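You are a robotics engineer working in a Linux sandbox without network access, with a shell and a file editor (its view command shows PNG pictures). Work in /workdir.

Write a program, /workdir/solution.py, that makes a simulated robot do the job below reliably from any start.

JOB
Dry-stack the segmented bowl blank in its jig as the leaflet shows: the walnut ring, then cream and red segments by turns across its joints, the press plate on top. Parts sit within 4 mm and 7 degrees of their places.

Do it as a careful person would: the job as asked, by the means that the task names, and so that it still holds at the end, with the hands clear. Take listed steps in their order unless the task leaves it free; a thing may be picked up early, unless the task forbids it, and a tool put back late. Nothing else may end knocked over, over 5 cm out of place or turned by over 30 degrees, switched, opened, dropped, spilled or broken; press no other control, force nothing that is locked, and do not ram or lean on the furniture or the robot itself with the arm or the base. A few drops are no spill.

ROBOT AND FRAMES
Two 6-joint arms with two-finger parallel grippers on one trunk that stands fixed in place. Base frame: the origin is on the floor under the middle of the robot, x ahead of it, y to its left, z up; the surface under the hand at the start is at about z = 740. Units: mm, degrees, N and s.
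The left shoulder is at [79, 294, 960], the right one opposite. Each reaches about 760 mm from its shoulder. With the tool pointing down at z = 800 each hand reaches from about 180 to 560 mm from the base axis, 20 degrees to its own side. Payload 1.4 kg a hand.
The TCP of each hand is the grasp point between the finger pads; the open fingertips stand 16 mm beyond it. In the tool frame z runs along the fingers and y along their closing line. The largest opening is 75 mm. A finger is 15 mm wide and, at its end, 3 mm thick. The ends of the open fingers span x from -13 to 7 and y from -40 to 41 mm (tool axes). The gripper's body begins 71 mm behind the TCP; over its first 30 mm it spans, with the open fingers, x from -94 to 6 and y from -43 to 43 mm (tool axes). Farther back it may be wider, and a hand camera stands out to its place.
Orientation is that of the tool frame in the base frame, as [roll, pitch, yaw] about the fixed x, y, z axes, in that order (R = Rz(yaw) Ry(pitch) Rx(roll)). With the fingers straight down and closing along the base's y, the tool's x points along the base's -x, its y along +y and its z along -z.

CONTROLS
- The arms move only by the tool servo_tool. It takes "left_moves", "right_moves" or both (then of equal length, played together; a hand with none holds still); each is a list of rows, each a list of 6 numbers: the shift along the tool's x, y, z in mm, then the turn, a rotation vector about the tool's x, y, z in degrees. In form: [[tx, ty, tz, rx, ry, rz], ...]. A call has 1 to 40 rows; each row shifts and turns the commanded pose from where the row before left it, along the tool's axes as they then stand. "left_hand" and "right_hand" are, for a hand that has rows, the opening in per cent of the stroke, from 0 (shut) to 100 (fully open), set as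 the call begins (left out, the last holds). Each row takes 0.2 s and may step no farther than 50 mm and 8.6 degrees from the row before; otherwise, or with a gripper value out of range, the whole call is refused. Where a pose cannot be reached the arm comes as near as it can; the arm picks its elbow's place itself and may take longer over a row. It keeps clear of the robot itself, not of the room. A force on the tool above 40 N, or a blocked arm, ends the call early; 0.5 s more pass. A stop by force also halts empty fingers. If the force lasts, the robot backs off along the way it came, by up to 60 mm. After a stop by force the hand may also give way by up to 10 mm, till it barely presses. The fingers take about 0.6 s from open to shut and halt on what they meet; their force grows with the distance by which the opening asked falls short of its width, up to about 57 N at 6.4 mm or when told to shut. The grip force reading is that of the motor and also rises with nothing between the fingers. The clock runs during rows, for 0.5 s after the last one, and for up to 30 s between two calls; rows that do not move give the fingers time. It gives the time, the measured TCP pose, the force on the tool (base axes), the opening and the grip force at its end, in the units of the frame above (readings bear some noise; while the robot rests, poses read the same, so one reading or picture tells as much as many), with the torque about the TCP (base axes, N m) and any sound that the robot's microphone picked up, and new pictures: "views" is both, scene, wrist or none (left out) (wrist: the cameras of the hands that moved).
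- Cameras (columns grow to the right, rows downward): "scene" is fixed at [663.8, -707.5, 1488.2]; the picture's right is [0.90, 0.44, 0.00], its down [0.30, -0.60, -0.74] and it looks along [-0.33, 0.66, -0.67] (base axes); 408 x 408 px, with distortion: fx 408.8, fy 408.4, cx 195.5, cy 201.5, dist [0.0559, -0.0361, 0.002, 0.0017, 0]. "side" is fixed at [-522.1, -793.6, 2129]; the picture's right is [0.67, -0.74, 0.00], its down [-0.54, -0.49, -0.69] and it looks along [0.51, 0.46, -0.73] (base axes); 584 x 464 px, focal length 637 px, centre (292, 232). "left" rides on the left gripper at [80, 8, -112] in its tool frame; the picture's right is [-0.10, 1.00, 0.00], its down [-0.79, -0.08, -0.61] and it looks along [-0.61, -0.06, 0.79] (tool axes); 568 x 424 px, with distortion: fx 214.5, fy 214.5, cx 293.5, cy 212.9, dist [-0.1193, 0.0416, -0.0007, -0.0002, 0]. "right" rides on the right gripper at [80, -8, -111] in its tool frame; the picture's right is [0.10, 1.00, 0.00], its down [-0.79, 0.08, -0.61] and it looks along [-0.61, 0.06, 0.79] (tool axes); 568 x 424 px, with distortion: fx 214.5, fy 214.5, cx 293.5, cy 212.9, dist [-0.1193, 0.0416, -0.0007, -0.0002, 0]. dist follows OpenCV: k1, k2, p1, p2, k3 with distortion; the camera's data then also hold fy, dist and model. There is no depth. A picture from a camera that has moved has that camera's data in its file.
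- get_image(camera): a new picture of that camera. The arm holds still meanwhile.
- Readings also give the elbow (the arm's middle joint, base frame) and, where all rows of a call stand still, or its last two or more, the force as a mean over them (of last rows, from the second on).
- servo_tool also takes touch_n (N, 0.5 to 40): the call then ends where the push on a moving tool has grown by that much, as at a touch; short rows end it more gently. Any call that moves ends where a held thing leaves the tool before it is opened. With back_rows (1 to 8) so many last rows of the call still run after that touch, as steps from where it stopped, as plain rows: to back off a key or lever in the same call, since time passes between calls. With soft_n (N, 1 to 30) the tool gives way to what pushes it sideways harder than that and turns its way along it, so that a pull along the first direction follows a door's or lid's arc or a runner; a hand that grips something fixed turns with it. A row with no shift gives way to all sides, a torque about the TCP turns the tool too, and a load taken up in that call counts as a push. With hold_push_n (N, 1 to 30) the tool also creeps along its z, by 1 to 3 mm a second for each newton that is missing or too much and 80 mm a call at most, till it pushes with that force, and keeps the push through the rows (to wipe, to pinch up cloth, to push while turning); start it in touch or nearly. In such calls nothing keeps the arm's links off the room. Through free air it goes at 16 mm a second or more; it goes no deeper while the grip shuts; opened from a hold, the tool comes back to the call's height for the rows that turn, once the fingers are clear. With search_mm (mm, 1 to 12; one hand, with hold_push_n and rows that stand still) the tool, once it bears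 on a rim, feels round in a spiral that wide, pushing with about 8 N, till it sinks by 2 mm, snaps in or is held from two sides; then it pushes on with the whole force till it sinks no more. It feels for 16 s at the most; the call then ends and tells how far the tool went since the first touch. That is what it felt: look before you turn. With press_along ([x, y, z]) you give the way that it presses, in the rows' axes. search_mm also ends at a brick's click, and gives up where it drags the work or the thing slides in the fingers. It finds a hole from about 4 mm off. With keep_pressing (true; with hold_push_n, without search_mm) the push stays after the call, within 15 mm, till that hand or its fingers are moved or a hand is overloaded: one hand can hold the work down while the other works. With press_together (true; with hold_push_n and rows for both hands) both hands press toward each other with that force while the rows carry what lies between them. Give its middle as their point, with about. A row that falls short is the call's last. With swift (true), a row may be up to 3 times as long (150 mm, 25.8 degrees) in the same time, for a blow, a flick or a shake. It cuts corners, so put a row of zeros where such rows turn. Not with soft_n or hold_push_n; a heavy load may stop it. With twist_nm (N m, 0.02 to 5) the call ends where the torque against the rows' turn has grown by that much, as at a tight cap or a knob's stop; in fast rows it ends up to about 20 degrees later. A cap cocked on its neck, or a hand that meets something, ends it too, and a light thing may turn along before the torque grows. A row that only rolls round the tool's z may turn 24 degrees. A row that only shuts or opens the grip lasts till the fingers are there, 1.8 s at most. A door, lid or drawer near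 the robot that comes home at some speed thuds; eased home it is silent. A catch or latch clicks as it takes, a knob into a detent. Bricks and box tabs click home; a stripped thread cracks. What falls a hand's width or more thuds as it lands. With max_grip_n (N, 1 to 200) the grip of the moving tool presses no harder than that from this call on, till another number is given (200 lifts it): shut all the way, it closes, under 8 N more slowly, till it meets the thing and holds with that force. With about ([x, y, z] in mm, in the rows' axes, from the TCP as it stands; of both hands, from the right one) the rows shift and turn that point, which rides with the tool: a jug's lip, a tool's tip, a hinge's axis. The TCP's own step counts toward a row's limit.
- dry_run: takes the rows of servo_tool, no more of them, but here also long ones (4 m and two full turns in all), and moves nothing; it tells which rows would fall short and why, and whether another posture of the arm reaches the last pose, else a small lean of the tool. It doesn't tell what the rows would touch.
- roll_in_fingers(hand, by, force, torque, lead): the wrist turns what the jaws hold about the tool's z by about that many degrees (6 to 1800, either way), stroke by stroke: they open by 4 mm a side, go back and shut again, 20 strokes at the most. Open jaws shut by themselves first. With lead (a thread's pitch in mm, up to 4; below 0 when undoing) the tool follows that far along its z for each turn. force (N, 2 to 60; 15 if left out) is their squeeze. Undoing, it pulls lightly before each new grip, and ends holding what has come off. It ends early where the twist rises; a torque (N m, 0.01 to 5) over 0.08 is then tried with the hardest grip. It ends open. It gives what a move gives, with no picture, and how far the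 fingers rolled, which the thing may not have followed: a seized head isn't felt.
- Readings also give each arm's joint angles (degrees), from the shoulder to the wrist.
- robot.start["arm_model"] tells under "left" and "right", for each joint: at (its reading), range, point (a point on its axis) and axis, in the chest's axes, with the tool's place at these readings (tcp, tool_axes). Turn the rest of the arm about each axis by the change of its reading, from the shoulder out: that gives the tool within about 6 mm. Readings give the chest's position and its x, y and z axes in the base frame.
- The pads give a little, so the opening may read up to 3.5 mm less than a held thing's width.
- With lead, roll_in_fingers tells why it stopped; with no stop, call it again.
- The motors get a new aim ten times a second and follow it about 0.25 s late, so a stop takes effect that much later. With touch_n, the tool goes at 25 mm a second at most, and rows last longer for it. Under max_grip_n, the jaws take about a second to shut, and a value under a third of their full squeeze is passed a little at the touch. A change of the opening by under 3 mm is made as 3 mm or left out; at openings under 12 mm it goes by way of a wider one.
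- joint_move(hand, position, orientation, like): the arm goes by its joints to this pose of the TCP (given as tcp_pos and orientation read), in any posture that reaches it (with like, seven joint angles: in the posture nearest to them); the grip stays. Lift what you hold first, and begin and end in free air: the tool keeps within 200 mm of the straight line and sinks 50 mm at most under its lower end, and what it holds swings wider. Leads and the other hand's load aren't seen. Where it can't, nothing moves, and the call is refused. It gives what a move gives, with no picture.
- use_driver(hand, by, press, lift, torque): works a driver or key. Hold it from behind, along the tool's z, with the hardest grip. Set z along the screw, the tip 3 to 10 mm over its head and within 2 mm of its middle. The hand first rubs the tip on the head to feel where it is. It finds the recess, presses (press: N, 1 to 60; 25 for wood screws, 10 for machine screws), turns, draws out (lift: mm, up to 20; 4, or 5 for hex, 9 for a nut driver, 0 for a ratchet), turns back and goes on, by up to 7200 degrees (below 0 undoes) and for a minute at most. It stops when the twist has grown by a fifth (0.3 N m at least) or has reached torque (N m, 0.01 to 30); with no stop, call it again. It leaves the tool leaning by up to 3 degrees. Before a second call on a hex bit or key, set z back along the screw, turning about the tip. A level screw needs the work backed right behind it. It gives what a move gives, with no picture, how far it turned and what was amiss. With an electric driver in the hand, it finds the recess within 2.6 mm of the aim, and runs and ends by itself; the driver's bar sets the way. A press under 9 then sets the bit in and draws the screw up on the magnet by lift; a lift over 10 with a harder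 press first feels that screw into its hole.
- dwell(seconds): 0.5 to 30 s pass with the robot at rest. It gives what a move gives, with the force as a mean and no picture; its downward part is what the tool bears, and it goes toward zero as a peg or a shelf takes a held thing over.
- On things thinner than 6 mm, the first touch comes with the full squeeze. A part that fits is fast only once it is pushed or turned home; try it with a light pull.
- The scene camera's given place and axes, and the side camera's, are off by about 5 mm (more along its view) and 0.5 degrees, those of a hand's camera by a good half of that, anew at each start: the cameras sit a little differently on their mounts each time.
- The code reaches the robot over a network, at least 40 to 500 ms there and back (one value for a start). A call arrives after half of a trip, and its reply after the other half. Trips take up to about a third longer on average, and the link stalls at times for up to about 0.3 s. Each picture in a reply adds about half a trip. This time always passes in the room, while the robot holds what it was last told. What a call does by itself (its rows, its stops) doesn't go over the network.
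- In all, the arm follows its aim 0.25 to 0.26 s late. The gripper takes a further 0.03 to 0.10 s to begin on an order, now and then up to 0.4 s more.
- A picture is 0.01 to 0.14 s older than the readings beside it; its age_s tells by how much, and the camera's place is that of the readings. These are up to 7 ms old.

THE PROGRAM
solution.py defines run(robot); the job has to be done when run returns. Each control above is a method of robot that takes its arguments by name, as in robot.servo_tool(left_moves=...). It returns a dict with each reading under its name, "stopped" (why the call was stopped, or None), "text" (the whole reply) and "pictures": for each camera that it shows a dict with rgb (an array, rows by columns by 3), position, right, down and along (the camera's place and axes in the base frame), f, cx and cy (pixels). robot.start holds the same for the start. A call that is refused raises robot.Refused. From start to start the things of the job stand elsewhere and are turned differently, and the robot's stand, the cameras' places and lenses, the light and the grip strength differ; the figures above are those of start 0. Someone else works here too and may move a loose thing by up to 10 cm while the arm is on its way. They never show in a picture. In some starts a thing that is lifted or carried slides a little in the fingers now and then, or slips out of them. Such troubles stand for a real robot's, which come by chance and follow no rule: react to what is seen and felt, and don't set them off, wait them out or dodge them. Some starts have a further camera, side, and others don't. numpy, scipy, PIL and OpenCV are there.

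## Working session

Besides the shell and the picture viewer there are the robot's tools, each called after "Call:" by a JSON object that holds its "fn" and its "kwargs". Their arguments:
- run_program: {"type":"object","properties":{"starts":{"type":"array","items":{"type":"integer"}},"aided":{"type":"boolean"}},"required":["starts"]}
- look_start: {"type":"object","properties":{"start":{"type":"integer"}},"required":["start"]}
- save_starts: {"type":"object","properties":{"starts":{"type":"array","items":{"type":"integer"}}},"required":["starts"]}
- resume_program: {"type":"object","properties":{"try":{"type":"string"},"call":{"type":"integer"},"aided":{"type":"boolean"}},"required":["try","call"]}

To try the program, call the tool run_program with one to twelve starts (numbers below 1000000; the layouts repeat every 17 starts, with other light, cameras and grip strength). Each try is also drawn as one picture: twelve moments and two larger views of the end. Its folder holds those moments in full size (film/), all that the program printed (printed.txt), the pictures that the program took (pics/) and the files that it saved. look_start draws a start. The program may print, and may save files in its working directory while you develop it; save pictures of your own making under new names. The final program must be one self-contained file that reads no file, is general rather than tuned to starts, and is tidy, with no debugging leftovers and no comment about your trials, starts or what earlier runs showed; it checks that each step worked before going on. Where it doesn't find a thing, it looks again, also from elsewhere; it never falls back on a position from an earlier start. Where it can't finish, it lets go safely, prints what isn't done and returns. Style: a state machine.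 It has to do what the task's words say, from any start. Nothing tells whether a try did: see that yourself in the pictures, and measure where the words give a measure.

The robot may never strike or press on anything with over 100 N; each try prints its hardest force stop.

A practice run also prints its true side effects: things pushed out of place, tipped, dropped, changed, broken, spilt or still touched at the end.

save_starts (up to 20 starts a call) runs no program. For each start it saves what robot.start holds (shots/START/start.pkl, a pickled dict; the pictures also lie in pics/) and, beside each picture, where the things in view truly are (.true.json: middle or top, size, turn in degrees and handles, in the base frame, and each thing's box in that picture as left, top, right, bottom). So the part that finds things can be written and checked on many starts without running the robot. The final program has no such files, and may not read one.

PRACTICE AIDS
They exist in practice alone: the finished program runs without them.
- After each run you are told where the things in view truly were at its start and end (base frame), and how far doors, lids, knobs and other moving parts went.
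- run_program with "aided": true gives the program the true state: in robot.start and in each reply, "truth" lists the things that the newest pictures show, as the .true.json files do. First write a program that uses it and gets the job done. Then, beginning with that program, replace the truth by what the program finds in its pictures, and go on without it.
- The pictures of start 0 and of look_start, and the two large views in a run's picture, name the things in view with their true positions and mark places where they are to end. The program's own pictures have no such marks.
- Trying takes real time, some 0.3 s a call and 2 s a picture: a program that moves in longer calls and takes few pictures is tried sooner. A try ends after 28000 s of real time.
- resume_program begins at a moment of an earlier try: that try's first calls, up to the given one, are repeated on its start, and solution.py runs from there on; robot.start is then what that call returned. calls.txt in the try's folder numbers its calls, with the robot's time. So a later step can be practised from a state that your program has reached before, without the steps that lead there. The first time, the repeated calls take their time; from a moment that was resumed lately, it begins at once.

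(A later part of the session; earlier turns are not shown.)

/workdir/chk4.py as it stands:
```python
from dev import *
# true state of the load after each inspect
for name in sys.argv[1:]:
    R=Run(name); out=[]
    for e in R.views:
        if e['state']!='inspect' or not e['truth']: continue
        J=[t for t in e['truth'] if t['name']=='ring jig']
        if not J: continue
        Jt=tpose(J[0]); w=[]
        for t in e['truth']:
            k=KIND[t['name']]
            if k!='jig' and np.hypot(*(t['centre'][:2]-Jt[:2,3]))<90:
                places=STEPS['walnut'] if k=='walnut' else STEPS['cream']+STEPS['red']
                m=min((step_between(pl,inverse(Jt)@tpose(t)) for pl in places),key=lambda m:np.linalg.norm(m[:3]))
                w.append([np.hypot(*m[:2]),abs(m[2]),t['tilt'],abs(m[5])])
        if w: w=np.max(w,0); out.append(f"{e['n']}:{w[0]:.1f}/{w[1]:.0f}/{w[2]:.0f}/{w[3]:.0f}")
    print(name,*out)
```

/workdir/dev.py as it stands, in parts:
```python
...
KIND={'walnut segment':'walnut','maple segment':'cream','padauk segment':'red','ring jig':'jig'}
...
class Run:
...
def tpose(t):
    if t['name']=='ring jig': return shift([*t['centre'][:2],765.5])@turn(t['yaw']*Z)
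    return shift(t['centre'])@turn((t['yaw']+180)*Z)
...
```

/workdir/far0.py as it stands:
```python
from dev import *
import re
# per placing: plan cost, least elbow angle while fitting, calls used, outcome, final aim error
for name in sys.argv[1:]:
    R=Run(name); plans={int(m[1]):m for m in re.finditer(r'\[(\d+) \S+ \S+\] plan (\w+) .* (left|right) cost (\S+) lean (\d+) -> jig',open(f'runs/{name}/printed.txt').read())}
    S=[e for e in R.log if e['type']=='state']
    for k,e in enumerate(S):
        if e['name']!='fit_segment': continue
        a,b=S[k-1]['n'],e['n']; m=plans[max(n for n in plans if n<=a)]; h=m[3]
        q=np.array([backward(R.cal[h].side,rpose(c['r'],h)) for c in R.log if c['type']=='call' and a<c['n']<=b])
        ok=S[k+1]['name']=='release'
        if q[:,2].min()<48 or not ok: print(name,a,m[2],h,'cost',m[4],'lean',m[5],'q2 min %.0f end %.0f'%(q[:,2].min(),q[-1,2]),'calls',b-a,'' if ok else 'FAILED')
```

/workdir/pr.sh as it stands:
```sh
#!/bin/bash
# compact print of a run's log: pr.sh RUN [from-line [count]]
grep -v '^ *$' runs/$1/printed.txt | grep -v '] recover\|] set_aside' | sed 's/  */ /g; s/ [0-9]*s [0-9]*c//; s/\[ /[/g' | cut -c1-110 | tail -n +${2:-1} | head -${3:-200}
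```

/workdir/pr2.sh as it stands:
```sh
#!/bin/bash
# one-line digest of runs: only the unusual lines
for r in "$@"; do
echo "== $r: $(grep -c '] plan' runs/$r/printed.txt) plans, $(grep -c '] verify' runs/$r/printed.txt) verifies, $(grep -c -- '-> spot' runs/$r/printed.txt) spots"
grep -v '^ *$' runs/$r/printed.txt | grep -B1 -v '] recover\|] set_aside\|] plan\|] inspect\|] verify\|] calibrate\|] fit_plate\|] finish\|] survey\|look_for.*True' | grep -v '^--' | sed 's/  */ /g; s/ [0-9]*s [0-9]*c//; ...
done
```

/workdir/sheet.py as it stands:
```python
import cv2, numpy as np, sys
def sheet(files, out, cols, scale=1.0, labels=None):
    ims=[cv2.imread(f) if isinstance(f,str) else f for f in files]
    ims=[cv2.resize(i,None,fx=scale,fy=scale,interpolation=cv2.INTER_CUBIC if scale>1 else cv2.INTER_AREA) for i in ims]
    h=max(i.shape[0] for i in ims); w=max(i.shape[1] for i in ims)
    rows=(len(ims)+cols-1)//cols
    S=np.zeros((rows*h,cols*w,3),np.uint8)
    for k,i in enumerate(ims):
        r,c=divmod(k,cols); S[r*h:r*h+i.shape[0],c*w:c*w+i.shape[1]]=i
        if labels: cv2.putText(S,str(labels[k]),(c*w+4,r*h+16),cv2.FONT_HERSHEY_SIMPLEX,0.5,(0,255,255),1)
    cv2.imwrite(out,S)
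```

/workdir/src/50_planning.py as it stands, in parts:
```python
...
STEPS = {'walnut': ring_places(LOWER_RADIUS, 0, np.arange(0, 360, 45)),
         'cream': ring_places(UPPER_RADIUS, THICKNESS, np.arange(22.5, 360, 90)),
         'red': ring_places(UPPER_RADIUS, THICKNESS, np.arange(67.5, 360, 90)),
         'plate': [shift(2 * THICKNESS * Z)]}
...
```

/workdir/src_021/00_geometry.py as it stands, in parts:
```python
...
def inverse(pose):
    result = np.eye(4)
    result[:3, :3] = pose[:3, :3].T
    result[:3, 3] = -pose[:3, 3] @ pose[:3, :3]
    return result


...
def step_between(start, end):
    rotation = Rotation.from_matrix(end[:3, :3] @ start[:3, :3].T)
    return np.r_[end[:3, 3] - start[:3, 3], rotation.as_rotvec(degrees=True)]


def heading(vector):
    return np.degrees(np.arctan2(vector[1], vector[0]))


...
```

```bash
cd /workdir; R=$(ls runs | grep ^021); ./pr2.sh $R; python chk4.py $R; python far0.py $R | tail -20; python tch0.py $R | tail
```

```text
== 021_start13: 24 plans, 10 verifies, 6 spots
[53] plan jig [504.8 30.4 765.8] tilt 0 left cost 1.2 lean 10 -> spot [435.5 70.4 765.8]
[66] draw_jig [504.8 30.4] -> [435.5 70.4] at [433.9 70.4 766.6]
[752] plan jig [436.8 71.7 766.3] tilt 0 left cost 0.7 lean 10 -> spot [480.1 46.7 766.3]
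[766] draw_jig [436.8 71.7] -> [480.1 46.7] at [479. 47.1 766.2]
[809] verify None worst [1.9 0.9 0.7 1.1]
The blank is stacked and the press plate is on.
== 021_start16: 24 plans, 10 verifies, 6 spots
[54] plan jig [482.3 19.8 764.9] tilt 0 left cost 0.8 lean 0 -> spot [428.7 64.8 764.9]
[70] draw_jig [482.3 19.8] -> [428.7 64.8] at [426. 67. 764.3]
[296] plan walnut [590.6 185.3 757.3] tilt 0 left cost 6.0 lean 20 -> jig [0. -45.9 9. ]
grip: the fingers do not hold the walnut part
[762] plan jig [428.6 66.5 765.9] tilt 0 left cost 0.5 lean 0 -> spot [459.2 40.8 765.9]
[776] draw_jig [428.6 66.5] -> [459.2 40.8] at [455.4 43.7 765. ]
[812] verify None worst [2.4 0.9 0.6 0.9]
The blank is stacked and the press plate is on.
== 021_start18: 24 plans, 9 verifies, 5 spots
[188] plan walnut [460.8 339.6 758.4] tilt 0 left cost 1.4 lean 0 -> jig [-32.5 -32.5 9. ]
grip: the fingers do not hold the walnut part
[839] verify None worst [2.5 0.9 0.5 0.9]
The blank is stacked and the press plate is on.
== 021_start31: 23 plans, 7 verifies, 5 spots
[54] plan jig [451.3 71.7 766. ] tilt 0 left cost 0.5 lean 0 -> spot [441.7 83.2 766. ]
[67] draw_jig [451.3 71.7] -> [441.7 83.2] at [443.8 83.3 765.2]
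[341] plan cream [455.9 -170.5 758. ] tilt 0 right cost 0.7 lean 0 -> jig [-49.4 -20.5 27. ]
grip: the fingers do not hold the cream part
[768] verify None worst [2.1 1. 0.5 0.8]
The blank is stacked and the press plate is on.
== 021_start34: 23 plans, 10 verifies, 5 spots
[53] plan jig [455.4 64. 766.3] tilt 0 left cost 0.5 lean 0 -> spot [438.1 74. 766.3]
[66] draw_jig [455.4 64. ] -> [438.1 74. ] at [437.4 74.8 766.5]
[834] verify None worst [1.8 1. 0.6 0.8]
The blank is stacked and the press plate is on.
== 021_start44: 21 plans, 10 verifies, 4 spots
[53] plan jig [453. 0.5 764.9] tilt 0 right cost 1.0 lean 0 -> spot [410.9 -34.8 764.9]
[68] draw_jig [453. 0.5] -> [410.9 -34.8] at [409.9 -36. 765.7]
[718] plan jig [412.2 -34.4 765.7] tilt 0 right cost 0.5 lean 0 -> spot [435.2 -15.2 765.7]
[732] draw_jig [412.2 -34.4] -> [435.2 -15.2] at [438.7 -13.2 766.1]
[770] verify None worst [1.9 0.9 0.8 1.4]
The blank is stacked and the press plate is on.
== 021_start47: 25 plans, 7 verifies, 7 spots
[53] plan jig [503.3 30.9 765.8] tilt 0 left cost 1.2 lean 10 -> spot [442. 82.3 765.8]
[70] draw_jig [503.3 30.9] -> [442. 82.3] at [439.9 82.1 766.7]
[265] plan walnut [473.9 244.7 758.3] tilt 0 left cost 2.1 lean 0 -> jig [32.5 -32.5 9. ]
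grip: the fingers do not hold the walnut part
[768] plan jig [441.1 80.2 766. ] tilt 0 left cost 0.7 lean 10 -> spot [479.4 48. 766. ]
[782] draw_jig [441.1 80.2] -> [479.4 48. ] at [483.3 44.4 766.5]
[819] verify None worst [2.3 0.8 0.5 0.6]
The blank is stacked and the press plate is on.
== 021_start50: 34 plans, 12 verifies, 11 spots
[54] plan jig [480.9 19.7 765.4] tilt 0 left cost 0.8 lean 0 -> spot [424.6 52.2 765.4]
[58] draw_jig [480.9 19.7] -> [424.6 52.2] at [530.6 -14.4 765.3]
[58] plan jig [530.6 -14.4 765.3] tilt 0 right cost 3.1 lean 30 -> spot [412.5 -35.3 765.3]
[73] draw_jig [530.6 -14.4] -> [412.5 -35.3] at [412.4 -38.9 765.9]
[688] plan jig [414.9 -40.1 765.6] tilt 0 right cost 1.4 lean 10 -> spot [503.6 -24.5 765.6]
[703] draw_jig [414.9 -40.1] -> [503.6 -24.5] at [509.6 -21.1 765.8]
[710] plan jig [505.1 -20.4 763.1] tilt 1 right cost 1.6 lean 10 -> spot [411.5 -36.9 763.1]
[724] draw_jig [505.1 -20.4] -> [411.5 -36.9] at [409.8 -35.2 766. ]
[1034] plan jig [413.7 -35.5 765.4] tilt 0 right cost 1.4 lean 10 -> spot [502.3 -19.9 765.4]
[1050] draw_jig [413.7 -35.5] -> [502.3 -19.9] at [512.8 -14.7 765.9]
[1103] verify None worst [1.9 1.1 1.2 1.1]
The blank is stacked and the press plate is on.
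021_start13 102:1.0/0/0/0 133:1.1/0/0/1 163:1.4/0/0/1 195:1.4/0/0/3 227:1.7/0/0/3 258:1.4/0/0/3 289:1.3/0/0/3 319:1.3/0/0/1 363:3.1/0/0/1 404:1.3/0/0/1 422:1.3/0/0/1 455:1.8/0/0/1 486:2.0/0/0/1 514:2.0/0/0/1 543:2.0/0/0/1 583:2.0/0/0/2 633:3.2/0/0/2 650:3.2/0/0/2 680:2.2/0/0/2 708:2.2/0/0/2 744:2.4/0/0/2 802:1.5/1/0/1
021_start16 112:0.4/0/0/1 142:2.4/0/0/0 175:1.5/0/0/1 203:1.5/0/0/1 235:2.0/0/0/1 263:1.5/0/0/1 296:1.5/0/0/1 366:1.5/0/0/1 406:1.1/0/0/1 436:1.2/0/0/1 460:1.2/0/0/1 495:2.0/1/0/1 515:2.0/1/0/1 552:2.0/1/0/1 592:2.1/1/0/1 636:2.4/1/0/1 660:2.4/1/0/1 704:2.1/1/0/1 724:2.1/1/0/1 755:1.5/1/0/1 805:1.6/1/0/2
021_start18 87:0.8/0/0/0 120:2.3/0/0/1 152:2.1/0/0/1 188:2.1/0/0/1 261:2.3/0/0/1 292:2.3/0/0/1 322:2.3/0/0/1 342:2.3/0/0/1 374:2.3/0/180/180 418:2.3/1/180/180 453:2.5/1/180/180 490:2.5/1/180/180 515:2.5/1/180/180 550:2.6/1/180/180 592:2.5/1/180/180 641:2.8/1/180/180 681:2.8/1/180/180 709:2.8/1/180/180 746:2.8/1/180/180 764:2.8/1/180/180 796:2.8/1/180/180 831:2.8/1/180/180
021_start31 107:1.1/0/0/0 136:2.2/0/0/1 164:2.0/0/0/1 199:1.9/0/0/1 228:1.9/0/0/0 266:2.1/0/0/0 294:2.1/0/0/1 333:2.5/0/0/1 415:2.5/0/0/1 433:2.5/0/0/1 468:2.5/1/0/1 503:2.5/1/0/1 521:2.5/1/0/1 553:2.0/1/0/1 598:2.0/1/0/1 629:2.0/1/0/1 647:2.0/1/0/1 679:2.0/1/0/1 698:2.0/1/0/1 729:2.0/1/0/1 761:2.0/1/0/1
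021_start34 103:1.7/0/0/0 143:2.2/0/0/1 177:1.8/0/0/1 209:1.8/0/0/1 239:1.7/0/0/1 274:1.1/0/0/1 312:1.1/0/0/1 345:1.1/0/0/1 396:1.4/0/0/0 414:1.4/0/0/0 448:1.4/0/0/1 492:1.9/0/0/1 517:1.9/0/0/1 547:1.9/0/0/1 589:2.8/0/0/1 633:2.8/1/0/1 676:2.2/1/0/1 704:2.2/1/0/1 738:2.9/1/0/1 760:2.9/1/0/1 794:2.1/1/0/1 826:2.9/1/0/1
021_start44 107:1.3/0/0/0 149:2.4/0/0/1 186:1.6/0/0/1 232:2.5/0/0/1 276:2.2/0/0/1 317:2.2/0/0/1 344:2.2/0/0/1 381:2.2/0/0/1 400:2.2/0/0/1 430:2.2/0/0/1 466:2.2/0/0/1 498:2.2/1/0/1 539:2.5/1/0/1 572:2.5/1/0/1 612:2.5/1/0/1 643:2.5/1/0/1 679:2.8/1/0/1 711:1.8/1/0/1 763:2.1/1/0/1
021_start47 108:1.4/0/0/1 138:1.4/0/0/1 170:1.5/0/0/1 199:1.5/0/0/1 234:1.5/0/0/1 265:1.5/0/0/1 340:1.5/0/0/1 379:1.5/0/0/1 426:4.3/0/0/1 443:4.3/0/0/1 475:4.3/0/0/1 493:4.3/0/0/1 524:4.3/1/0/1 547:4.3/1/0/1 580:4.3/1/0/1 623:4.3/1/0/1 658:4.3/1/0/1 676:4.3/1/0/1 708:4.3/1/0/1 726:4.3/1/0/1 760:4.3/1/0/1 812:4.8/1/0/1
021_start50 114:0.7/0/0/0 143:1.3/0/0/0 174:1.3/0/0/1 204:1.8/0/0/1 238:1.8/0/0/1 275:1.8/0/0/1 292:1.8/0/0/1 326:1.8/0/0/1 364:1.8/0/0/1 404:1.8/0/0/1 437:1.8/0/0/1 485:1.8/1/0/1 516:1.8/1/0/1 556:2.0/1/0/1 595:2.0/1/0/1 625:2.0/1/0/1 650:2.0/1/0/1 681:2.1/1/0/1 748:6.5/1/0/2 766:6.5/1/0/2 786:6.5/1/0/2 822:3.1/1/0/2 847:3.1/1/0/2 877:3.1/1/0/2 919:2.7/1/0/1 946:3.1/1/0/1 981:3.1/1/0/1 1027:3.1/1/0/1 1096:4.2/0/0/2
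021_start16 418 cream right cost 2.6 lean 10 q2 min 45 end 48 calls 13 
021_start31 306 walnut left cost 3.4 lean 0 q2 min 42 end 53 calls 22 
021_start31 711 red left cost 2.5 lean 0 q2 min 47 end 58 calls 13 
021_start34 461 cream right cost 4.0 lean 10 q2 min 34 end 41 calls 26 
021_start44 551 cream right cost 2.1 lean 0 q2 min 47 end 58 calls 16 
021_start47 635 red right cost 2.9 lean 10 q2 min 46 end 46 calls 18 
021_start34 192 walnut [-0.65 10.87 24.05] [-0.56  9.19 -1.1 ] 61
021_start44 164 walnut [-0.31 11.21 21.16] [-1.55  9.36  0.25] 63
021_start50 160 walnut [-0.79 12.02 21.28] [ 0.42  9.38 -0.3 ] 59
021_start16 575 red [ 0.71 12.7  19.28] [ 0.33  9.44 -1.4 ] 62
021_start18 616 red [ 0.81 12.61 19.06] [ 1.56  9.68 -1.73] 59
021_start50 805 cream [-1.   11.09 22.77] [-0.48  9.72 -2.84] 105
021_start13 148 walnut [-0.45 12.18 22.53] [-0.21  9.86  0.08] 84
021_start16 93 walnut [-0.9  11.29 22.52] [-0.67  9.93 -0.98] 91
aim error 128 [-0.01 -0.09 -0.42  0.01] [0.7  0.45 0.47 0.5 ] [3.75 1.89 2.26 1.51]
nudges 6.021897810218978 [ 5. 10. 17.]
```

```bash
cd /workdir && cat chk4.py; ./pr.sh 021_start47 | sed -n 14,40p; python an1.py 021_start47 379 430
```

```text
from dev import *
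# true state of the load after each inspect
for name in sys.argv[1:]:
    R=Run(name); out=[]
    for e in R.views:
        if e['state']!='inspect' or not e['truth']: continue
        J=[t for t in e['truth'] if t['name']=='ring jig']
        if not J: continue
        Jt=tpose(J[0]); w=[]
        for t in e['truth']:
            k=KIND[t['name']]
            if k!='jig' and np.hypot(*(t['centre'][:2]-Jt[:2,3]))<90:
                places=STEPS['walnut'] if k=='walnut' else STEPS['cream']+STEPS['red']
                m=min((step_between(pl,inverse(Jt)@tpose(t)) for pl in places),key=lambda m:np.linalg.norm(m[:3]))
                w.append([np.hypot(*m[:2]),abs(m[2]),t['tilt'],abs(m[5])])
        if w: w=np.max(w,0); out.append(f"{e['n']}:{w[0]:.1f}/{w[1]:.0f}/{w[2]:.0f}/{w[3]:.0f}")
    print(name,*out)
[199] plan walnut [435.8 425.6 758.3] tilt 0 left cost 1.7 lean 0 -> jig [32.5 32.5 9. ]
[234] inspect miss [0.7 0. -0.1 -0.1]
[234] plan walnut [374.3 442.1 758.3] tilt 0 left cost 2.7 lean 10 -> jig [45.9 0. 9. ]
[265] inspect miss [-0.5 0.8 -0.1 -0.4]
[265] plan walnut [473.9 244.7 758.3] tilt 0 left cost 2.1 lean 0 -> jig [32.5 -32.5 9. ]
grip: the fingers do not hold the walnut part
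[281] verify walnut worst [1.4 0.2 0.3 0.8]
[306] survey [('walnut', 8), ('cream', 4), ('red', 4), ('plate', 1)] merit 0.88
[306] plan walnut [500.3 296. 758.3] tilt 0 left cost 2.1 lean 0 -> jig [32.5 -32.5 9. ]
[340] inspect miss [-0.9 0.1 -0.1 0.2]
[340] plan walnut [546.9 211.3 758.3] tilt 0 left cost 3.3 lean 10 -> jig [0. -45.9 9. ]
[379] inspect miss [-0.9 0.1 0.2 -0.4]
[386] verify cream worst [1.4 0.3 0.4 0.8]
[386] plan cream [585.6 -206.7 758.3] tilt 0 right cost 3.2 lean 20 -> jig [-49.4 -20.5 27. ]
[426] inspect miss [0.8 -1.2 0. 0.5]
[426] plan cream [456.3 -206.1 758.3] tilt 0 right cost 0.8 lean 0 -> spot [358. -23. 749.3]
[443] plan cream [358.3 -22.1 750.3] tilt 0 left cost 1.6 lean 10 -> jig [49.4 20.5 27. ]
[475] inspect miss [0.1 0.2 -0.2 0.3]
[475] plan cream [365.6 -234.9 758.3] tilt 0 right cost 0.7 lean 0 -> spot [358. -23. 749.3]
[493] plan cream [359.8 -23.5 750.3] tilt 0 left cost 0.4 lean 0 -> jig [-20.5 49.4 27. ]
[524] inspect miss [0.3 -0.3 -0.3 0.1]
[524] plan cream [521.9 -206.3 758.3] tilt 0 right cost 1.5 lean 0 -> spot [358. -20. 749.3]
[547] plan cream [357.1 -18.7 750.7] tilt 0 left cost 1.1 lean 0 -> jig [20.5 -49.4 27. ]
[580] inspect miss [1. -0.4 -0.2 -0. ]
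[587] verify red worst [1.6 0.2 0.4 0.6]
[587] plan red [465.8 -415.8 749.3] tilt 0 right cost 2.1 lean 10 -> jig [-20.5 -49.4 27. ]
[623] inspect miss [0.7 -0.6 -0.5 0.9]
380 verif 3 [442.7  79.6 876.3] dq [ 0.  0.  0. -0.  0.  0.] Fz 0 
381 verif 33 [441.3  79.2 880.6] dq [  10.2  -20.    33.8  -28.9    1.3 -119.3] Fz -1 
383 verif 21 [439.5  78.5 881.2] dq [ -6.   -5.8   9.4 -18.4  -1.8  74.3] Fz 0 
385 verif 21 [440.9  79.9 879.5] dq [-6.3  6.1 -9.5 18.7 -1.4 74. ] Fz -1 
387 appro 22 [286.9 406.2 977.6] dq [-48.6 -23.5   6.8  32.3   2.6 -74.4] Fz -2 
388 appro 3 [ 286.9 -405.7  981.9] dq [-0.1  0.2 -0.1 -0.1  0.   0. ] Fz 0 
389 appro 22 [ 587.3 -202.2  852.8] dq [ 24.8  60.6 -60.   -3.2 -20.2  96.5] Fz 1 
390 appro 0 [ 587.5 -202.4  852.9] dq [-0.   0.1 -0.2  0.1 -0.  -0. ] Fz -1 
392 grip 8 [ 589.7 -201.7  802. ] dq [ 0.1  3.8  4.2 -7.7 -0.  -0.8] Fz 0 
393 grip 2 [ 589.  -202.5  800. ] dq [-0.1  0.9 -1.4  1.2  0.  -0.3] Fz -1 
394 grip 2 [ 588.4 -202.3  800. ] dq [-0.   0.1 -0.2  0.3 -0.1 -0.1] Fz 0 
395 grip 2 [ 586.7 -202.2  794.8] dq [ 0.   0.4  0.3 -0.3 -0.  -0.1] Fz -1 
396 grip 7 [ 587.7 -201.7  770. ] dq [ 0.1  1.   3.7 -5.6  0.1  0.7] Fz 0 
397 grip 6 [ 587.6 -201.8  770.1] dq [-0.   0.1 -0.3  0.3 -0.  -0.1] Fz 0 
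398 grip 7 [ 586.8 -202.2  792.9] dq [-0.  -2.  -1.2  3.5 -0.  -0. ] Fz 0 
399 carry 8 [-317.6    0.1   45.8    0.3    0.2  -41.6] dq [-0.1 -2.3 -8.1 10.5 -0.  -0.1] Fz -1 
400 carry 19 [ 0.9 -0.4 44.9  0.1 -0.   0. ] dq [ 34.8 -13.3  25.   -9.6  -0.8  -7.3] Fz 0 
401 carry 0 [ 0.5 -0.5 44.9  0.1 -0.   0. ] dq [-0.   0.  -0.1  0.   0.  -0.1] Fz 0 
   take_ [ 0.4 -1.4 42.1  0.3  4.5 -0.4] true [ 1.5 -1.1 43.5 -0.5] q [35. 54. 61. 65. 70. 88.]
403 fit_s 5 [-0.8 11.8 18.   0.2  0.4 -0.1] dq [-1.5 -0.8  8.8 -7.3 -4.1 -2. ] Fz -1 
404 fit_s 2 [ 0.3 11.8 19.7  0.1  0.2  0.2] dq [ 0.1 -0.1 -0.2  0.3 -0.2 -0.2] Fz -1 
405 fit_s 11 [ 0.9 11.  -0.7 -0.2 -0.3  0. ] dq [-0.1  1.9  1.6 -3.7 -0.5  0.1] Fz 2 
   take_ [ 0.7 11.1 -0.7 -0.2 -0.5  0.1] true [ 1.8 11.1  1.5 -0.5] q [34. 55. 71. 55. 65. 86.]
   touch [ 0.9 11.2  0.  -0.2 -0.5  0.1] true [ 1.8 11.1  1.5 -0.5] q [34. 55. 71. 55. 65. 86.]
407 fit_s 5 [-0.1 13.5  2.3  0.3 -0.   0.1] dq [ 0.  -0.4 -0.1  1.   0.5 -0. ] Fz 0 
408 fit_s 2 [ 0.1 12.3  2.9  0.1 -0.  -0. ] dq [ 0.  -0.1  0.1 -0.3 -0.   0.2] Fz -1 
   take_ [-0.3 12.3  2.2  0.1  0.  -0. ] true [ 0.2 12.3  3.5 -0.5] q [34. 54. 71. 55. 65. 86.]
410 fit_s 6 [-0.6  3.3  5.6 -0.1  0.  -0. ] dq [ 0.   1.7 -4.1  2.2 -0.  -0. ] Fz -1 
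411 fit_s 2 [-0.9 -1.2  5.8 -0.8  0.  -0.6] dq [-0.   0.  -0.1 -0.9 -0.   0.7] Fz 0 
412 fit_s 2 [-0.5 -0.7  5.8 -0.7 -0.2 -0.7] dq [-0.  -0.   0.1 -0.  -0.2  0. ] Fz 0 
413 fit_s 2 [-0.8 -0.8  5.9 -0.7 -0.2 -0.7] dq [-0.  0. -0.  0. -0. -0.] Fz 0 
414 fit_s 2 [ 0.1  0.3  6.6 -0.5 -0.4 -0.7] dq [ 0.  -0.  -0.   0.3 -0.2  0. ] Fz 0 
   take_ [ 0.1  0.6  6.5 -0.5 -0.5 -0.5] true [ 1.3  0.3  8.5 -0.5] q [34. 56. 67. 57. 65. 87.]
416 fit_s 8 [-0.  -5.  -0.4 -0.9 -0.1 -0.1] dq [ 0.1  1.8 -1.9 -0.2  0.4 -0.3] Fz 1 
417 fit_s 5 [ 0.3  3.   2.4  0.8 -0.2 -0.1] dq [-0.  -0.6  0.5  1.8 -0.  -0. ] Fz -1 
418 fit_s 2 [-0.3 -0.5  2.6 -0.1 -0.1 -0.1] dq [-0.  -0.  -0.  -0.8  0.1 -0. ] Fz 0 
   take_ [-0.4 -0.5  2.7 -0.2 -0.1 -0.1] true [ 0.7 -0.5  4.5 -0.5] q [34. 57. 66. 58. 65. 87.]
420 fit_s 6 [ 0.2 -0.2 -0.5 -0.  -0.2 -0.2] dq [ 0.   0.4  0.  -0.3 -0.1  0.1] Fz 2 
421 fit_s 1 [ 0.1 -0.3 -0.1 -0.  -0.2 -0.2] dq [-0.  -0.  -0.1  0.1  0.  -0. ] Fz 0 
422 relea 3 [ 0.1 -0.4  0.  -0.  -0.2 -0.2] dq [-0.   0.  -0.1  0.   0.  -0. ] Fz 0 
423 relea 8 [-0.   0.1 25.7  0.1 -0.2 -0.2] dq [-0.  -2.3 -1.8  4.1  0.   0. ] Fz -1 
424 inspe 5 [395.7  52.3 845.7] dq [-0.1 -0.9 -1.2  2.1 -0.  -0.1] Fz 0 
425 inspe 9 [398.9  39.1 873.6] dq [  6.3  -1.2 -11.9  12.2  24.8  -5.3] Fz -2 
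427 appro 3 [399.3  39.3 873.9] dq [-0.   0.  -0.1 -0.  -0.  -0. ] Fz -1 
428 appro 33 [ 457.2 -210.5  844.8] dq [ -20.9  -16.7   36.5  -19.8    0.5 -158.3] Fz 0 
429 appro 0 [ 457.1 -210.3  844.7] dq [ 0.  0.  0. -0.  0.  0.] Fz -1 
```

```bash
cd /workdir && ./pr.sh 021_start50 | sed -n '/688/,$p' | head -60
```

```text
[688] verify plate worst [2.2 0.5 0.4 0.7]
[688] plan jig [414.9 -40.1 765.6] tilt 0 right cost 1.4 lean 10 -> spot [503.6 -24.5 765.6]
[703] draw_jig [414.9 -40.1] -> [503.6 -24.5] at [509.6 -21.1 765.8]
[710] verify red worst [2.6 0.8 1.1 0.8]
[710] plan jig [505.1 -20.4 763.1] tilt 1 right cost 1.6 lean 10 -> spot [411.5 -36.9 763.1]
[724] draw_jig [505.1 -20.4] -> [411.5 -36.9] at [409.8 -35.2 766. ]
[731] verify cream worst [5.9 1.9 1.8 1.7]
[731] plan red [404. -83.7 793.7] tilt 0 right cost 0.9 lean 0 -> spot [319. 52. 749.1]
[748] plan red [427.4 13.8 792.6] tilt 0 left cost 1.0 lean 10 -> spot [379. 100. 749.1]
[766] plan cream [444.3 -82.1 792.7] tilt 0 right cost 1.2 lean 0 -> spot [394. -182. 758.1]
[786] plan cream [372. -58.4 792.6] tilt 1 right cost 1.4 lean 10 -> jig [-49.4 -20.5 27. ]
[822] inspect miss [-0.7 -0.7 0.6 -0.1]
[830] verify cream worst [4. 0.9 1. 0.9]
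[830] plan red [468.8 -48.9 792.3] tilt 0 right cost 1.0 lean 10 -> spot [472. -176. 758.1]
[847] plan cream [395. -181.5 757.1] tilt 0 right cost 1.8 lean 0 -> jig [20.5 -49.4 27. ]
[877] inspect miss [-0.6 1. -0.4 0.1]
[884] verify red worst [2.7 0.7 1. 1. ]
[884] plan red [363.1 -19.6 792.4] tilt 0 right cost 2.0 lean 0 -> jig [-49.4 20.5 27. ]
[919] inspect miss [-0. -0.9 0.1 0.2]
[919] plan red [319.2 52.5 748.2] tilt 0 right cost 1.3 lean 0 -> jig [-20.5 -49.4 27. ]
[946] inspect miss [-1.7 0.1 0. -0.2]
[946] plan red [380. 100.2 748.6] tilt 0 left cost 2.5 lean 0 -> jig [20.5 49.4 27. ]
[981] inspect miss [1. -0.1 0.5 0.2]
[981] plan red [473.6 -176. 757.4] tilt 0 right cost 3.4 lean 10 -> jig [49.4 -20.5 27. ]
[1027] inspect miss [1.2 1.1 -0.1 -0.2]
[1034] verify plate worst [2.2 0.7 1. 0.6]
[1034] plan jig [413.7 -35.5 765.4] tilt 0 right cost 1.4 lean 10 -> spot [502.3 -19.9 765.4]
[1050] draw_jig [413.7 -35.5] -> [502.3 -19.9] at [512.8 -14.7 765.9]
[1057] verify plate worst [1.9 1.1 1.2 1.1]
[1057] plan plate [558.1 379.2 749.1] tilt 0 left cost 2.6 lean 20 -> jig [-0. 0. 36.]
[1092] fit_plate 
[1096] inspect miss [-0.4 -0.4 -0.8 -0. ]
[1103] verify None worst [1.9 1.1 1.2 1.1]
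The blank is stacked and the press plate is on.
[1104] finish 
```

```bash
cd /workdir && cat dev.py drw0.py; python drw0.py 021_start50 688 731; cat > rel0.py <<'E'
from dev import *
# true miss of each part in the jig (tangential, radial) at each view
R=Run(sys.argv[1]); a,b=int(sys.argv[2]),int(sys.argv[3]); last=None
for e in R.views:
    if not a<=e['n']<=b or not e['truth']: continue
    J=[t for t in e['truth'] if t['name']=='ring jig']
    if not J: continue
    Jt=tpose(J[0]); w=[]
    for t in e['truth']:
        k=KIND.get(t['name'])
        if k and k!='jig' and np.hypot(*(t['centre'][:2]-Jt[:2,3]))<90:
            places=STEPS['walnut'] if k=='walnut' else STEPS['cream']+STEPS['red']
            ms=[step_between(np.eye(4),inverse(Jt@pl)@tpose(t)) for pl in places]
            i=int(np.argmin([np.linalg.norm(m[:3]) for m in ms])); w.append((k!='walnut',round(heading(places[i][:3,3])%360),ms[i]))
    s=' '.join(f"{'u' if u else 'w'}{h}:{m[0]:.0f},{m[1]:.0f}" for u,h,m in sorted(w,key=lambda x:x[:2]))
    if s!=last: print(e['n'],e['state'][:5],J[0]['centre'][:2],f"{heading(Jt[:3,0]):.0f}",s)
    last=s
E
python rel0.py 021_start50 675 735;python rel0.py 021_start50 1020 1200; python rel0.py 021_start47 370 430
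```

```text
import glob, pickle, sys, time
exec(''.join(open(f).read() for f in sorted(glob.glob('/workdir/src/*.py'))))
from sheet import sheet
np.set_printoptions(precision=2,suppress=True,linewidth=200)
def rpose(r,h):
    T=shift(r[h+'_tcp_pos']); T[:3,:3]=Rotation.from_euler('xyz',r[h+'_orientation'],degrees=True).as_matrix(); return T
def cpose(p):
    T=shift(p['position']); T[:3,:3]=Rotation.from_matrix(np.array([p['right'],p['down'],p['along']]).T).as_matrix(); return T
def overlay(view,items,scale=2,crop=None,gamma=1):
    im=(np.exp(view.image)-12).clip(0,255)[...,::-1]; im=(255*(im/255)**gamma).astype(np.uint8)
    o=np.zeros(2)
    if crop is not None:
        c,r=crop; o=np.clip(np.array(c).round().astype(int)-r,0,[im.shape[1]-2*r,im.shape[0]-2*r]); im=im[o[1]:o[1]+2*r,o[0]:o[0]+2*r]
    im=cv2.resize(im,None,fx=scale,fy=scale,interpolation=cv2.INTER_CUBIC)
    for it in items:
        shape,pose=it[:2]; col=it[2] if len(it)>2 else (0,255,0)
        O=Outline(view,shape,pose,it[3] if len(it)>3 else ())
        for u,t in zip(O.pixels,O.along):
            a,b=[tuple((((u+s*t-o+.5)*scale-.5)*16).astype(int)) for s in(-1.2,1.2)]
            cv2.line(im,a,b,col,1,cv2.LINE_AA,4)
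    return im
def load_run(run,use=None,verbose=False):
    """calibrated views of a probe log"""
    L=[l for l in pickle.load(open(f'runs/{run}/log.pkl','rb')) if l[4]['pictures']]; lens={}; cal={}; S=[]; D=[]; n={'left':0,'right':0}
    for l in L:
        h=l[0]; r=l[4]; p=r['pictures'][h]; T=rpose(r,h); side=1 if h=='left' else -1
        if h not in lens:
            lens[h]=Lens(p); ms=[inverse(rpose(m[4],h))@cpose(m[4]['pictures'][h]) for m in L if m[0]==h]
            cal[h]=Calibration(side,moved(ms[0],np.mean([step_between(ms[0],m) for m in ms],0)))
        q=backward(side,T); D.append((h,q,r)); n[h]+=1
        v=View(p['rgb'],lens[h],cal[h].tool(q),cal[h].mount,r[h+'_gripper_width'],740)
        J=[t for t in r['truth'] if t['name']=='ring jig']
        if not J or (use and n[h]>use): continue
        f=locate(v,SHAPES['jig'],shift([*J[0]['centre'][:2],765.5])@turn(J[0]['yaw']*Z),spread(15,15,8,3,3,5))
        if f.count>90 and f.support>.85: S.append(Sighting(cal[h],q,v,f)); S[-1].truth=J[0]
    t0=time.time(); table=calibrate([cal['left'],cal['right']],S)
    if verbose:
        print(run,len(S),'table',round(table,1),'t',round(time.time()-t0,1))
        for h in cal:
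            E=np.array([step_between(shift([*s.truth['centre'][:2],table+JIG_HEIGHT])@turn(s.truth['yaw']*Z),s.pose) for s in S if s.calibration is cal[h]])
            print('  ',h[0],cal[h].values,'\n       err mean',E.mean(0),'sd',E.std(0))
    return D,cal,lens,table
def views_of(D,cal,lens,table):
    for h,q,r in D: yield h,r,View(r['pictures'][h]['rgb'],lens[h],cal[h].tool(q),cal[h].mount,r[h+'_gripper_width'],table)
KIND={'walnut segment':'walnut','maple segment':'cream','padauk segment':'red','ring jig':'jig'}
def load_cal(run,name='cal.pkl'):
    L=[l for l in pickle.load(open(f'runs/{run}/log.pkl','rb')) if l[4]['pictures']]
    C,table=pickle.load(open(f'runs/{run}/{name}','rb')); cal={};lens={};D=[]
    for l in L:
        h=l[0]; r=l[4]; side=1 if h=='left' else -1
        if h not in lens: lens[h]=Lens(r['pictures'][h]); cal[h]=Calibration(side,C[h][1]); cal[h].adopt(C[h][0])
        D.append((h,backward(side,rpose(r,h)),r))
    return D,cal,lens,table
class Run:
    def __init__(s,name):
        d=pickle.load(open(f'runs/{name}/log.pkl','rb')); s.log=d['log']; s.start=d['start']; s.cal={}
        s.lens={h:Lens(d['start']['pictures'][h]) for h in('left','right')}
        for h,(v,m) in d['cal'].items(): s.cal[h]=Calibration(1 if h=='left' else -1,m); s.cal[h].adopt(v)
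        s.views=[e for e in s.log if e['type']=='view']
    def view(s,e):
        if isinstance(e,int): e=min(s.views,key=lambda v:abs(v['n']-e))
        return View(cv2.imdecode(e['jpg'],1),s.lens[e['arm']],e['tool'],e['mount'],e['opening'],e['table'])
    def entry(s,n): return min(s.views,key=lambda v:abs(v['n']-n))
    def after(s,e,kind):
        return next((x['after'] for x in s.log if x['type']==kind and x['n']==e['n']),None)
def tpose(t):
    if t['name']=='ring jig': return shift([*t['centre'][:2],765.5])@turn(t['yaw']*Z)
    return shift(t['centre'])@turn((t['yaw']+180)*Z)
def tnear(e,kind,pos):
    c=[t for t in e['truth'] or [] if KIND.get(t['name'])==kind]
    return min(c,key=lambda t:np.linalg.norm(t['centre']-pos)) if c else None
def site_of(b,arms=None):
    S=Site(arms); S.jig=Thing('jig',b['jig']); S.parts=[Thing(k,p) for k,p in b['parts']]; return S
class FakeRobot:
    def __init__(s,start): s.start=start
def arms_of(R):
    A=[Arm(FakeRobot(R.start),h) for h in('left','right')]
    for a in A: a.calibration=R.cal[a.name]; a.table=R.views[-1]['table']
    return A
def site_at(R,n):
    """the belief as of call n, with the ground from the first survey"""
    e=[x for x in R.log if x['type']=='state' and x['n']<=n][-1]; S=site_of(e['after'],arms_of(R))
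    if not hasattr(R,'ground'): R.ground=Ground([R.view(v) for v in R.views if v['state']=='survey'][:10],R.views[-1]['table'])
    S.ground=R.ground; return S
from dev import *
R=Run(sys.argv[1]); a,b=int(sys.argv[2]),int(sys.argv[3]); last=None
for e in R.log:
    if e['type']=='call' and a<=e['n']<=b and 'left_tcp_pos' in e['r']:
        h=sys.argv[4] if len(sys.argv)>4 else 'left'
        q=backward(R.cal[h].side,rpose(e['r'],h)); T=R.cal[h].tool(q)
        print(e['n'],len(e['kw'].get(h+'_moves',[])),T[:3,3].round(1),q.round(1),'tilt',round(angle_between(T[:3,2],-Z),1),'F',np.round(e['r'][h+'_force']),e['r'][h+'_gripper_width'])
689 0 [287.3 405.4 981. ] [-25.3   1.3 102.3  72.6  89.8  -5. ] tilt 0.4 F [ 0.  1. -2.] 74.9
690 0 [287.4 405.4 981. ] [-25.3   1.4 102.3  72.6  89.8  -5. ] tilt 0.4 F [ 0. -0.  0.] 74.9
691 0 [287.3 405.4 981. ] [-25.3   1.3 102.3  72.6  89.8  -5. ] tilt 0.4 F [1. 0. 0.] 74.9
692 0 [287.4 405.4 981. ] [-25.3   1.4 102.3  72.6  89.8  -5. ] tilt 0.4 F [-0.  0.  0.] 74.9
694 0 [287.3 405.4 981. ] [-25.3   1.3 102.3  72.6  89.8  -5. ] tilt 0.4 F [ 0. -0.  0.] 74.9
695 0 [287.3 405.4 981. ] [-25.3   1.3 102.3  72.6  89.8  -5. ] tilt 0.4 F [-0. -0.  0.] 74.9
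696 0 [287.4 405.4 981. ] [-25.3   1.4 102.3  72.6  89.8  -5. ] tilt 0.4 F [ 0. -1.  1.] 74.9
697 0 [287.3 405.4 981. ] [-25.3   1.3 102.3  72.6  89.8  -5. ] tilt 0.4 F [-1.  0.  0.] 74.9
698 0 [287.4 405.4 981. ] [-25.3   1.4 102.3  72.6  89.8  -5. ] tilt 0.4 F [-0. -0. -1.] 74.9
699 0 [287.4 405.4 981. ] [-25.3   1.4 102.3  72.6  89.8  -5. ] tilt 0.4 F [-0.  0.  0.] 74.9
700 0 [287.4 405.4 981. ] [-25.3   1.4 102.3  72.6  89.8  -5. ] tilt 0.4 F [ 0. -1.  0.] 74.9
701 0 [287.4 405.4 981. ] [-25.3   1.4 102.3  72.6  89.8  -5. ] tilt 0.4 F [ 1. -1. -1.] 74.9
702 0 [287.4 405.4 981. ] [-25.3   1.4 102.3  72.6  89.8  -5. ] tilt 0.4 F [ 0. -0. -0.] 74.9
703 0 [287.4 405.4 981. ] [-25.3   1.4 102.3  72.6  89.8  -5. ] tilt 0.4 F [1. 0. 0.] 74.9
704 0 [287.4 405.4 981. ] [-25.3   1.4 102.3  72.6  89.8  -5. ] tilt 0.4 F [-0. -1.  0.] 74.9
705 0 [287.4 405.4 981. ] [-25.3   1.4 102.3  72.6  89.8  -5. ] tilt 0.4 F [-0. -1. -0.] 74.9
707 0 [287.4 405.4 981. ] [-25.3   1.4 102.3  72.6  89.8  -5. ] tilt 0.4 F [-0.  0. -0.] 74.9
709 0 [287.4 405.4 981. ] [-25.3   1.4 102.3  72.6  89.8  -5. ] tilt 0.4 F [ 0. -1. -0.] 74.9
711 0 [287.4 405.4 981. ] [-25.3   1.4 102.3  72.6  89.8  -5. ] tilt 0.4 F [0. 1. 0.] 74.9
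712 0 [287.4 405.4 981. ] [-25.3   1.4 102.3  72.6  89.8  -5. ] tilt 0.4 F [ 1. -0. -0.] 74.9
713 0 [287.4 405.4 981. ] [-25.3   1.4 102.3  72.6  89.8  -5. ] tilt 0.4 F [0. 2. 0.] 74.9
714 0 [287.4 405.4 981. ] [-25.3   1.4 102.3  72.6  89.8  -5. ] tilt 0.4 F [0. 0. 1.] 74.9
716 0 [287.4 405.4 981. ] [-25.3   1.4 102.3  72.6  89.8  -5. ] tilt 0.4 F [ 1.  0. -0.] 74.9
717 0 [287.4 405.4 981. ] [-25.3   1.4 102.3  72.6  89.8  -5. ] tilt 0.4 F [-1.  0.  0.] 74.9
718 0 [287.4 405.4 981. ] [-25.3   1.4 102.3  72.6  89.8  -5. ] tilt 0.4 F [0. 1. 0.] 74.9
719 0 [287.4 405.4 981. ] [-25.3   1.4 102.3  72.6  89.8  -5. ] tilt 0.4 F [ 0. -0.  0.] 74.9
720 0 [287.4 405.4 981. ] [-25.3   1.4 102.3  72.6  89.8  -5. ] tilt 0.4 F [ 1. -0.  0.] 74.9
721 0 [287.4 405.4 981. ] [-25.3   1.4 102.3  72.6  89.8  -5. ] tilt 0.4 F [ 0. -0. -0.] 74.9
722 0 [287.4 405.4 981. ] [-25.3   1.4 102.3  72.6  89.8  -5. ] tilt 0.4 F [-1.  0.  0.] 74.9
723 0 [287.4 405.4 981. ] [-25.3   1.4 102.3  72.6  89.8  -5. ] tilt 0.4 F [0. 0. 0.] 74.9
724 0 [287.4 405.4 981. ] [-25.3   1.4 102.3  72.6  89.8  -5. ] tilt 0.4 F [ 0. -1. -0.] 74.9
725 0 [287.4 405.4 981. ] [-25.3   1.4 102.3  72.6  89.8  -5. ] tilt 0.4 F [-0. -0. -0.] 74.9
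726 0 [287.4 405.4 981. ] [-25.3   1.4 102.3  72.6  89.8  -5. ] tilt 0.4 F [-0. -1.  0.] 74.9
728 0 [287.4 405.4 981. ] [-25.3   1.4 102.3  72.6  89.8  -5. ] tilt 0.4 F [-0.  1.  0.] 74.9
730 0 [287.4 405.4 981. ] [-25.3   1.4 102.3  72.6  89.8  -5. ] tilt 0.4 F [0. 0. 0.] 74.9
681 inspe [415.0, -39.0] -100 w0:-2,0 w45:-2,0 w90:-1,1 w135:-0,1 w180:1,-0 w225:0,0 w270:1,-0 w315:-1,-0 u23:-0,1 u112:1,-0 u158:0,0 u202:2,0 u248:2,-0 u292:2,0 u338:-2,-0
706 verif [504.0, -19.0] -99 w0:-1,0 w45:-1,0 w90:-0,1 w135:-0,-0 w180:-0,-0 w225:0,1 w270:1,-0 w315:-1,-1 u23:-0,1 u112:1,-2 u158:-0,-3 u202:-1,0 u248:1,1 u292:1,-0 u338:-1,-0
727 verif [413.0, -35.0] -83 w0:-1,-0 w45:-2,-0 w90:-0,0 w135:-0,-0 w180:1,0 w225:1,1 w270:2,-1 w315:-1,-2 u23:-5,2 u112:1,0 u158:1,-1 u202:2,1 u248:2,-1 u292:0,-6 u338:-5,-6
1020 fit_s [413.0, -35.0] -83 w0:-1,-0 w45:-2,-0 w90:-1,1 w135:-0,-0 w180:1,1 w225:2,0 w270:3,-1 w315:-0,-3 u23:-1,-0 u112:-0,1 u158:1,1 u202:1,2 u248:0,-2 u292:-0,-2 u338:-2,-0
1053 verif [508.0, -12.0] -77 w0:-2,-1 w45:-1,-1 w90:-2,-0 w135:-2,-1 w180:-1,2 w225:0,1 w270:1,-0 w315:-1,-3 u23:-0,-0 u112:-1,-3 u158:-3,-2 u202:-3,3 u248:-1,0 u292:-1,-1 u338:-2,-0
1096 inspe [508.0, -12.0] -77 w0:-2,-1 w45:-1,-1 w90:-2,-0 w135:-2,-1 w180:-1,2 w225:0,1 w270:1,-0 w315:-1,-3 u23:-0,-0 u112:-1,-3 u158:-3,-2 u202:-2,2 u248:-1,0 u292:-0,-2 u338:-2,-0
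379 inspe [441.0, 80.0] -76 w0:0,0 w45:-1,0 w90:-1,1 w135:-0,-1 w180:0,0 w225:0,-1 w270:0,0 w315:1,0
402 carry [441.0, 80.0] -76 w0:0,0 w45:-1,0 w90:-1,1 w135:-0,-1 w180:0,0 w225:0,-1 w270:0,0 w315:1,0 u292:1,-1
406 fit_s [441.0, 80.0] -76 w0:0,0 w45:-1,0 w90:-1,1 w135:-0,-1 w180:0,0 w225:0,-1 w270:0,0 w315:0,-0 u292:2,11
409 fit_s [441.0, 80.0] -76 w0:0,0 w45:-1,0 w90:-1,1 w135:-0,-1 w180:0,0 w225:0,-1 w270:0,0 w315:0,-0 u292:0,12
415 fit_s [441.0, 80.0] -76 w0:0,0 w45:-1,0 w90:-1,1 w135:-0,-1 w180:0,0 w225:0,-1 w270:0,0 w315:0,-0 u292:1,0
419 fit_s [441.0, 80.0] -76 w0:-2,-0 w45:-1,0 w90:-1,1 w135:-0,-1 w180:0,0 w225:0,-1 w270:0,0 w315:-1,-4 u292:1,-0
426 inspe [441.0, 80.0] -76 w0:-2,-0 w45:-1,0 w90:-1,1 w135:-0,-1 w180:0,0 w225:0,-0 w270:1,0 w315:-1,-4 u292:1,-1
```

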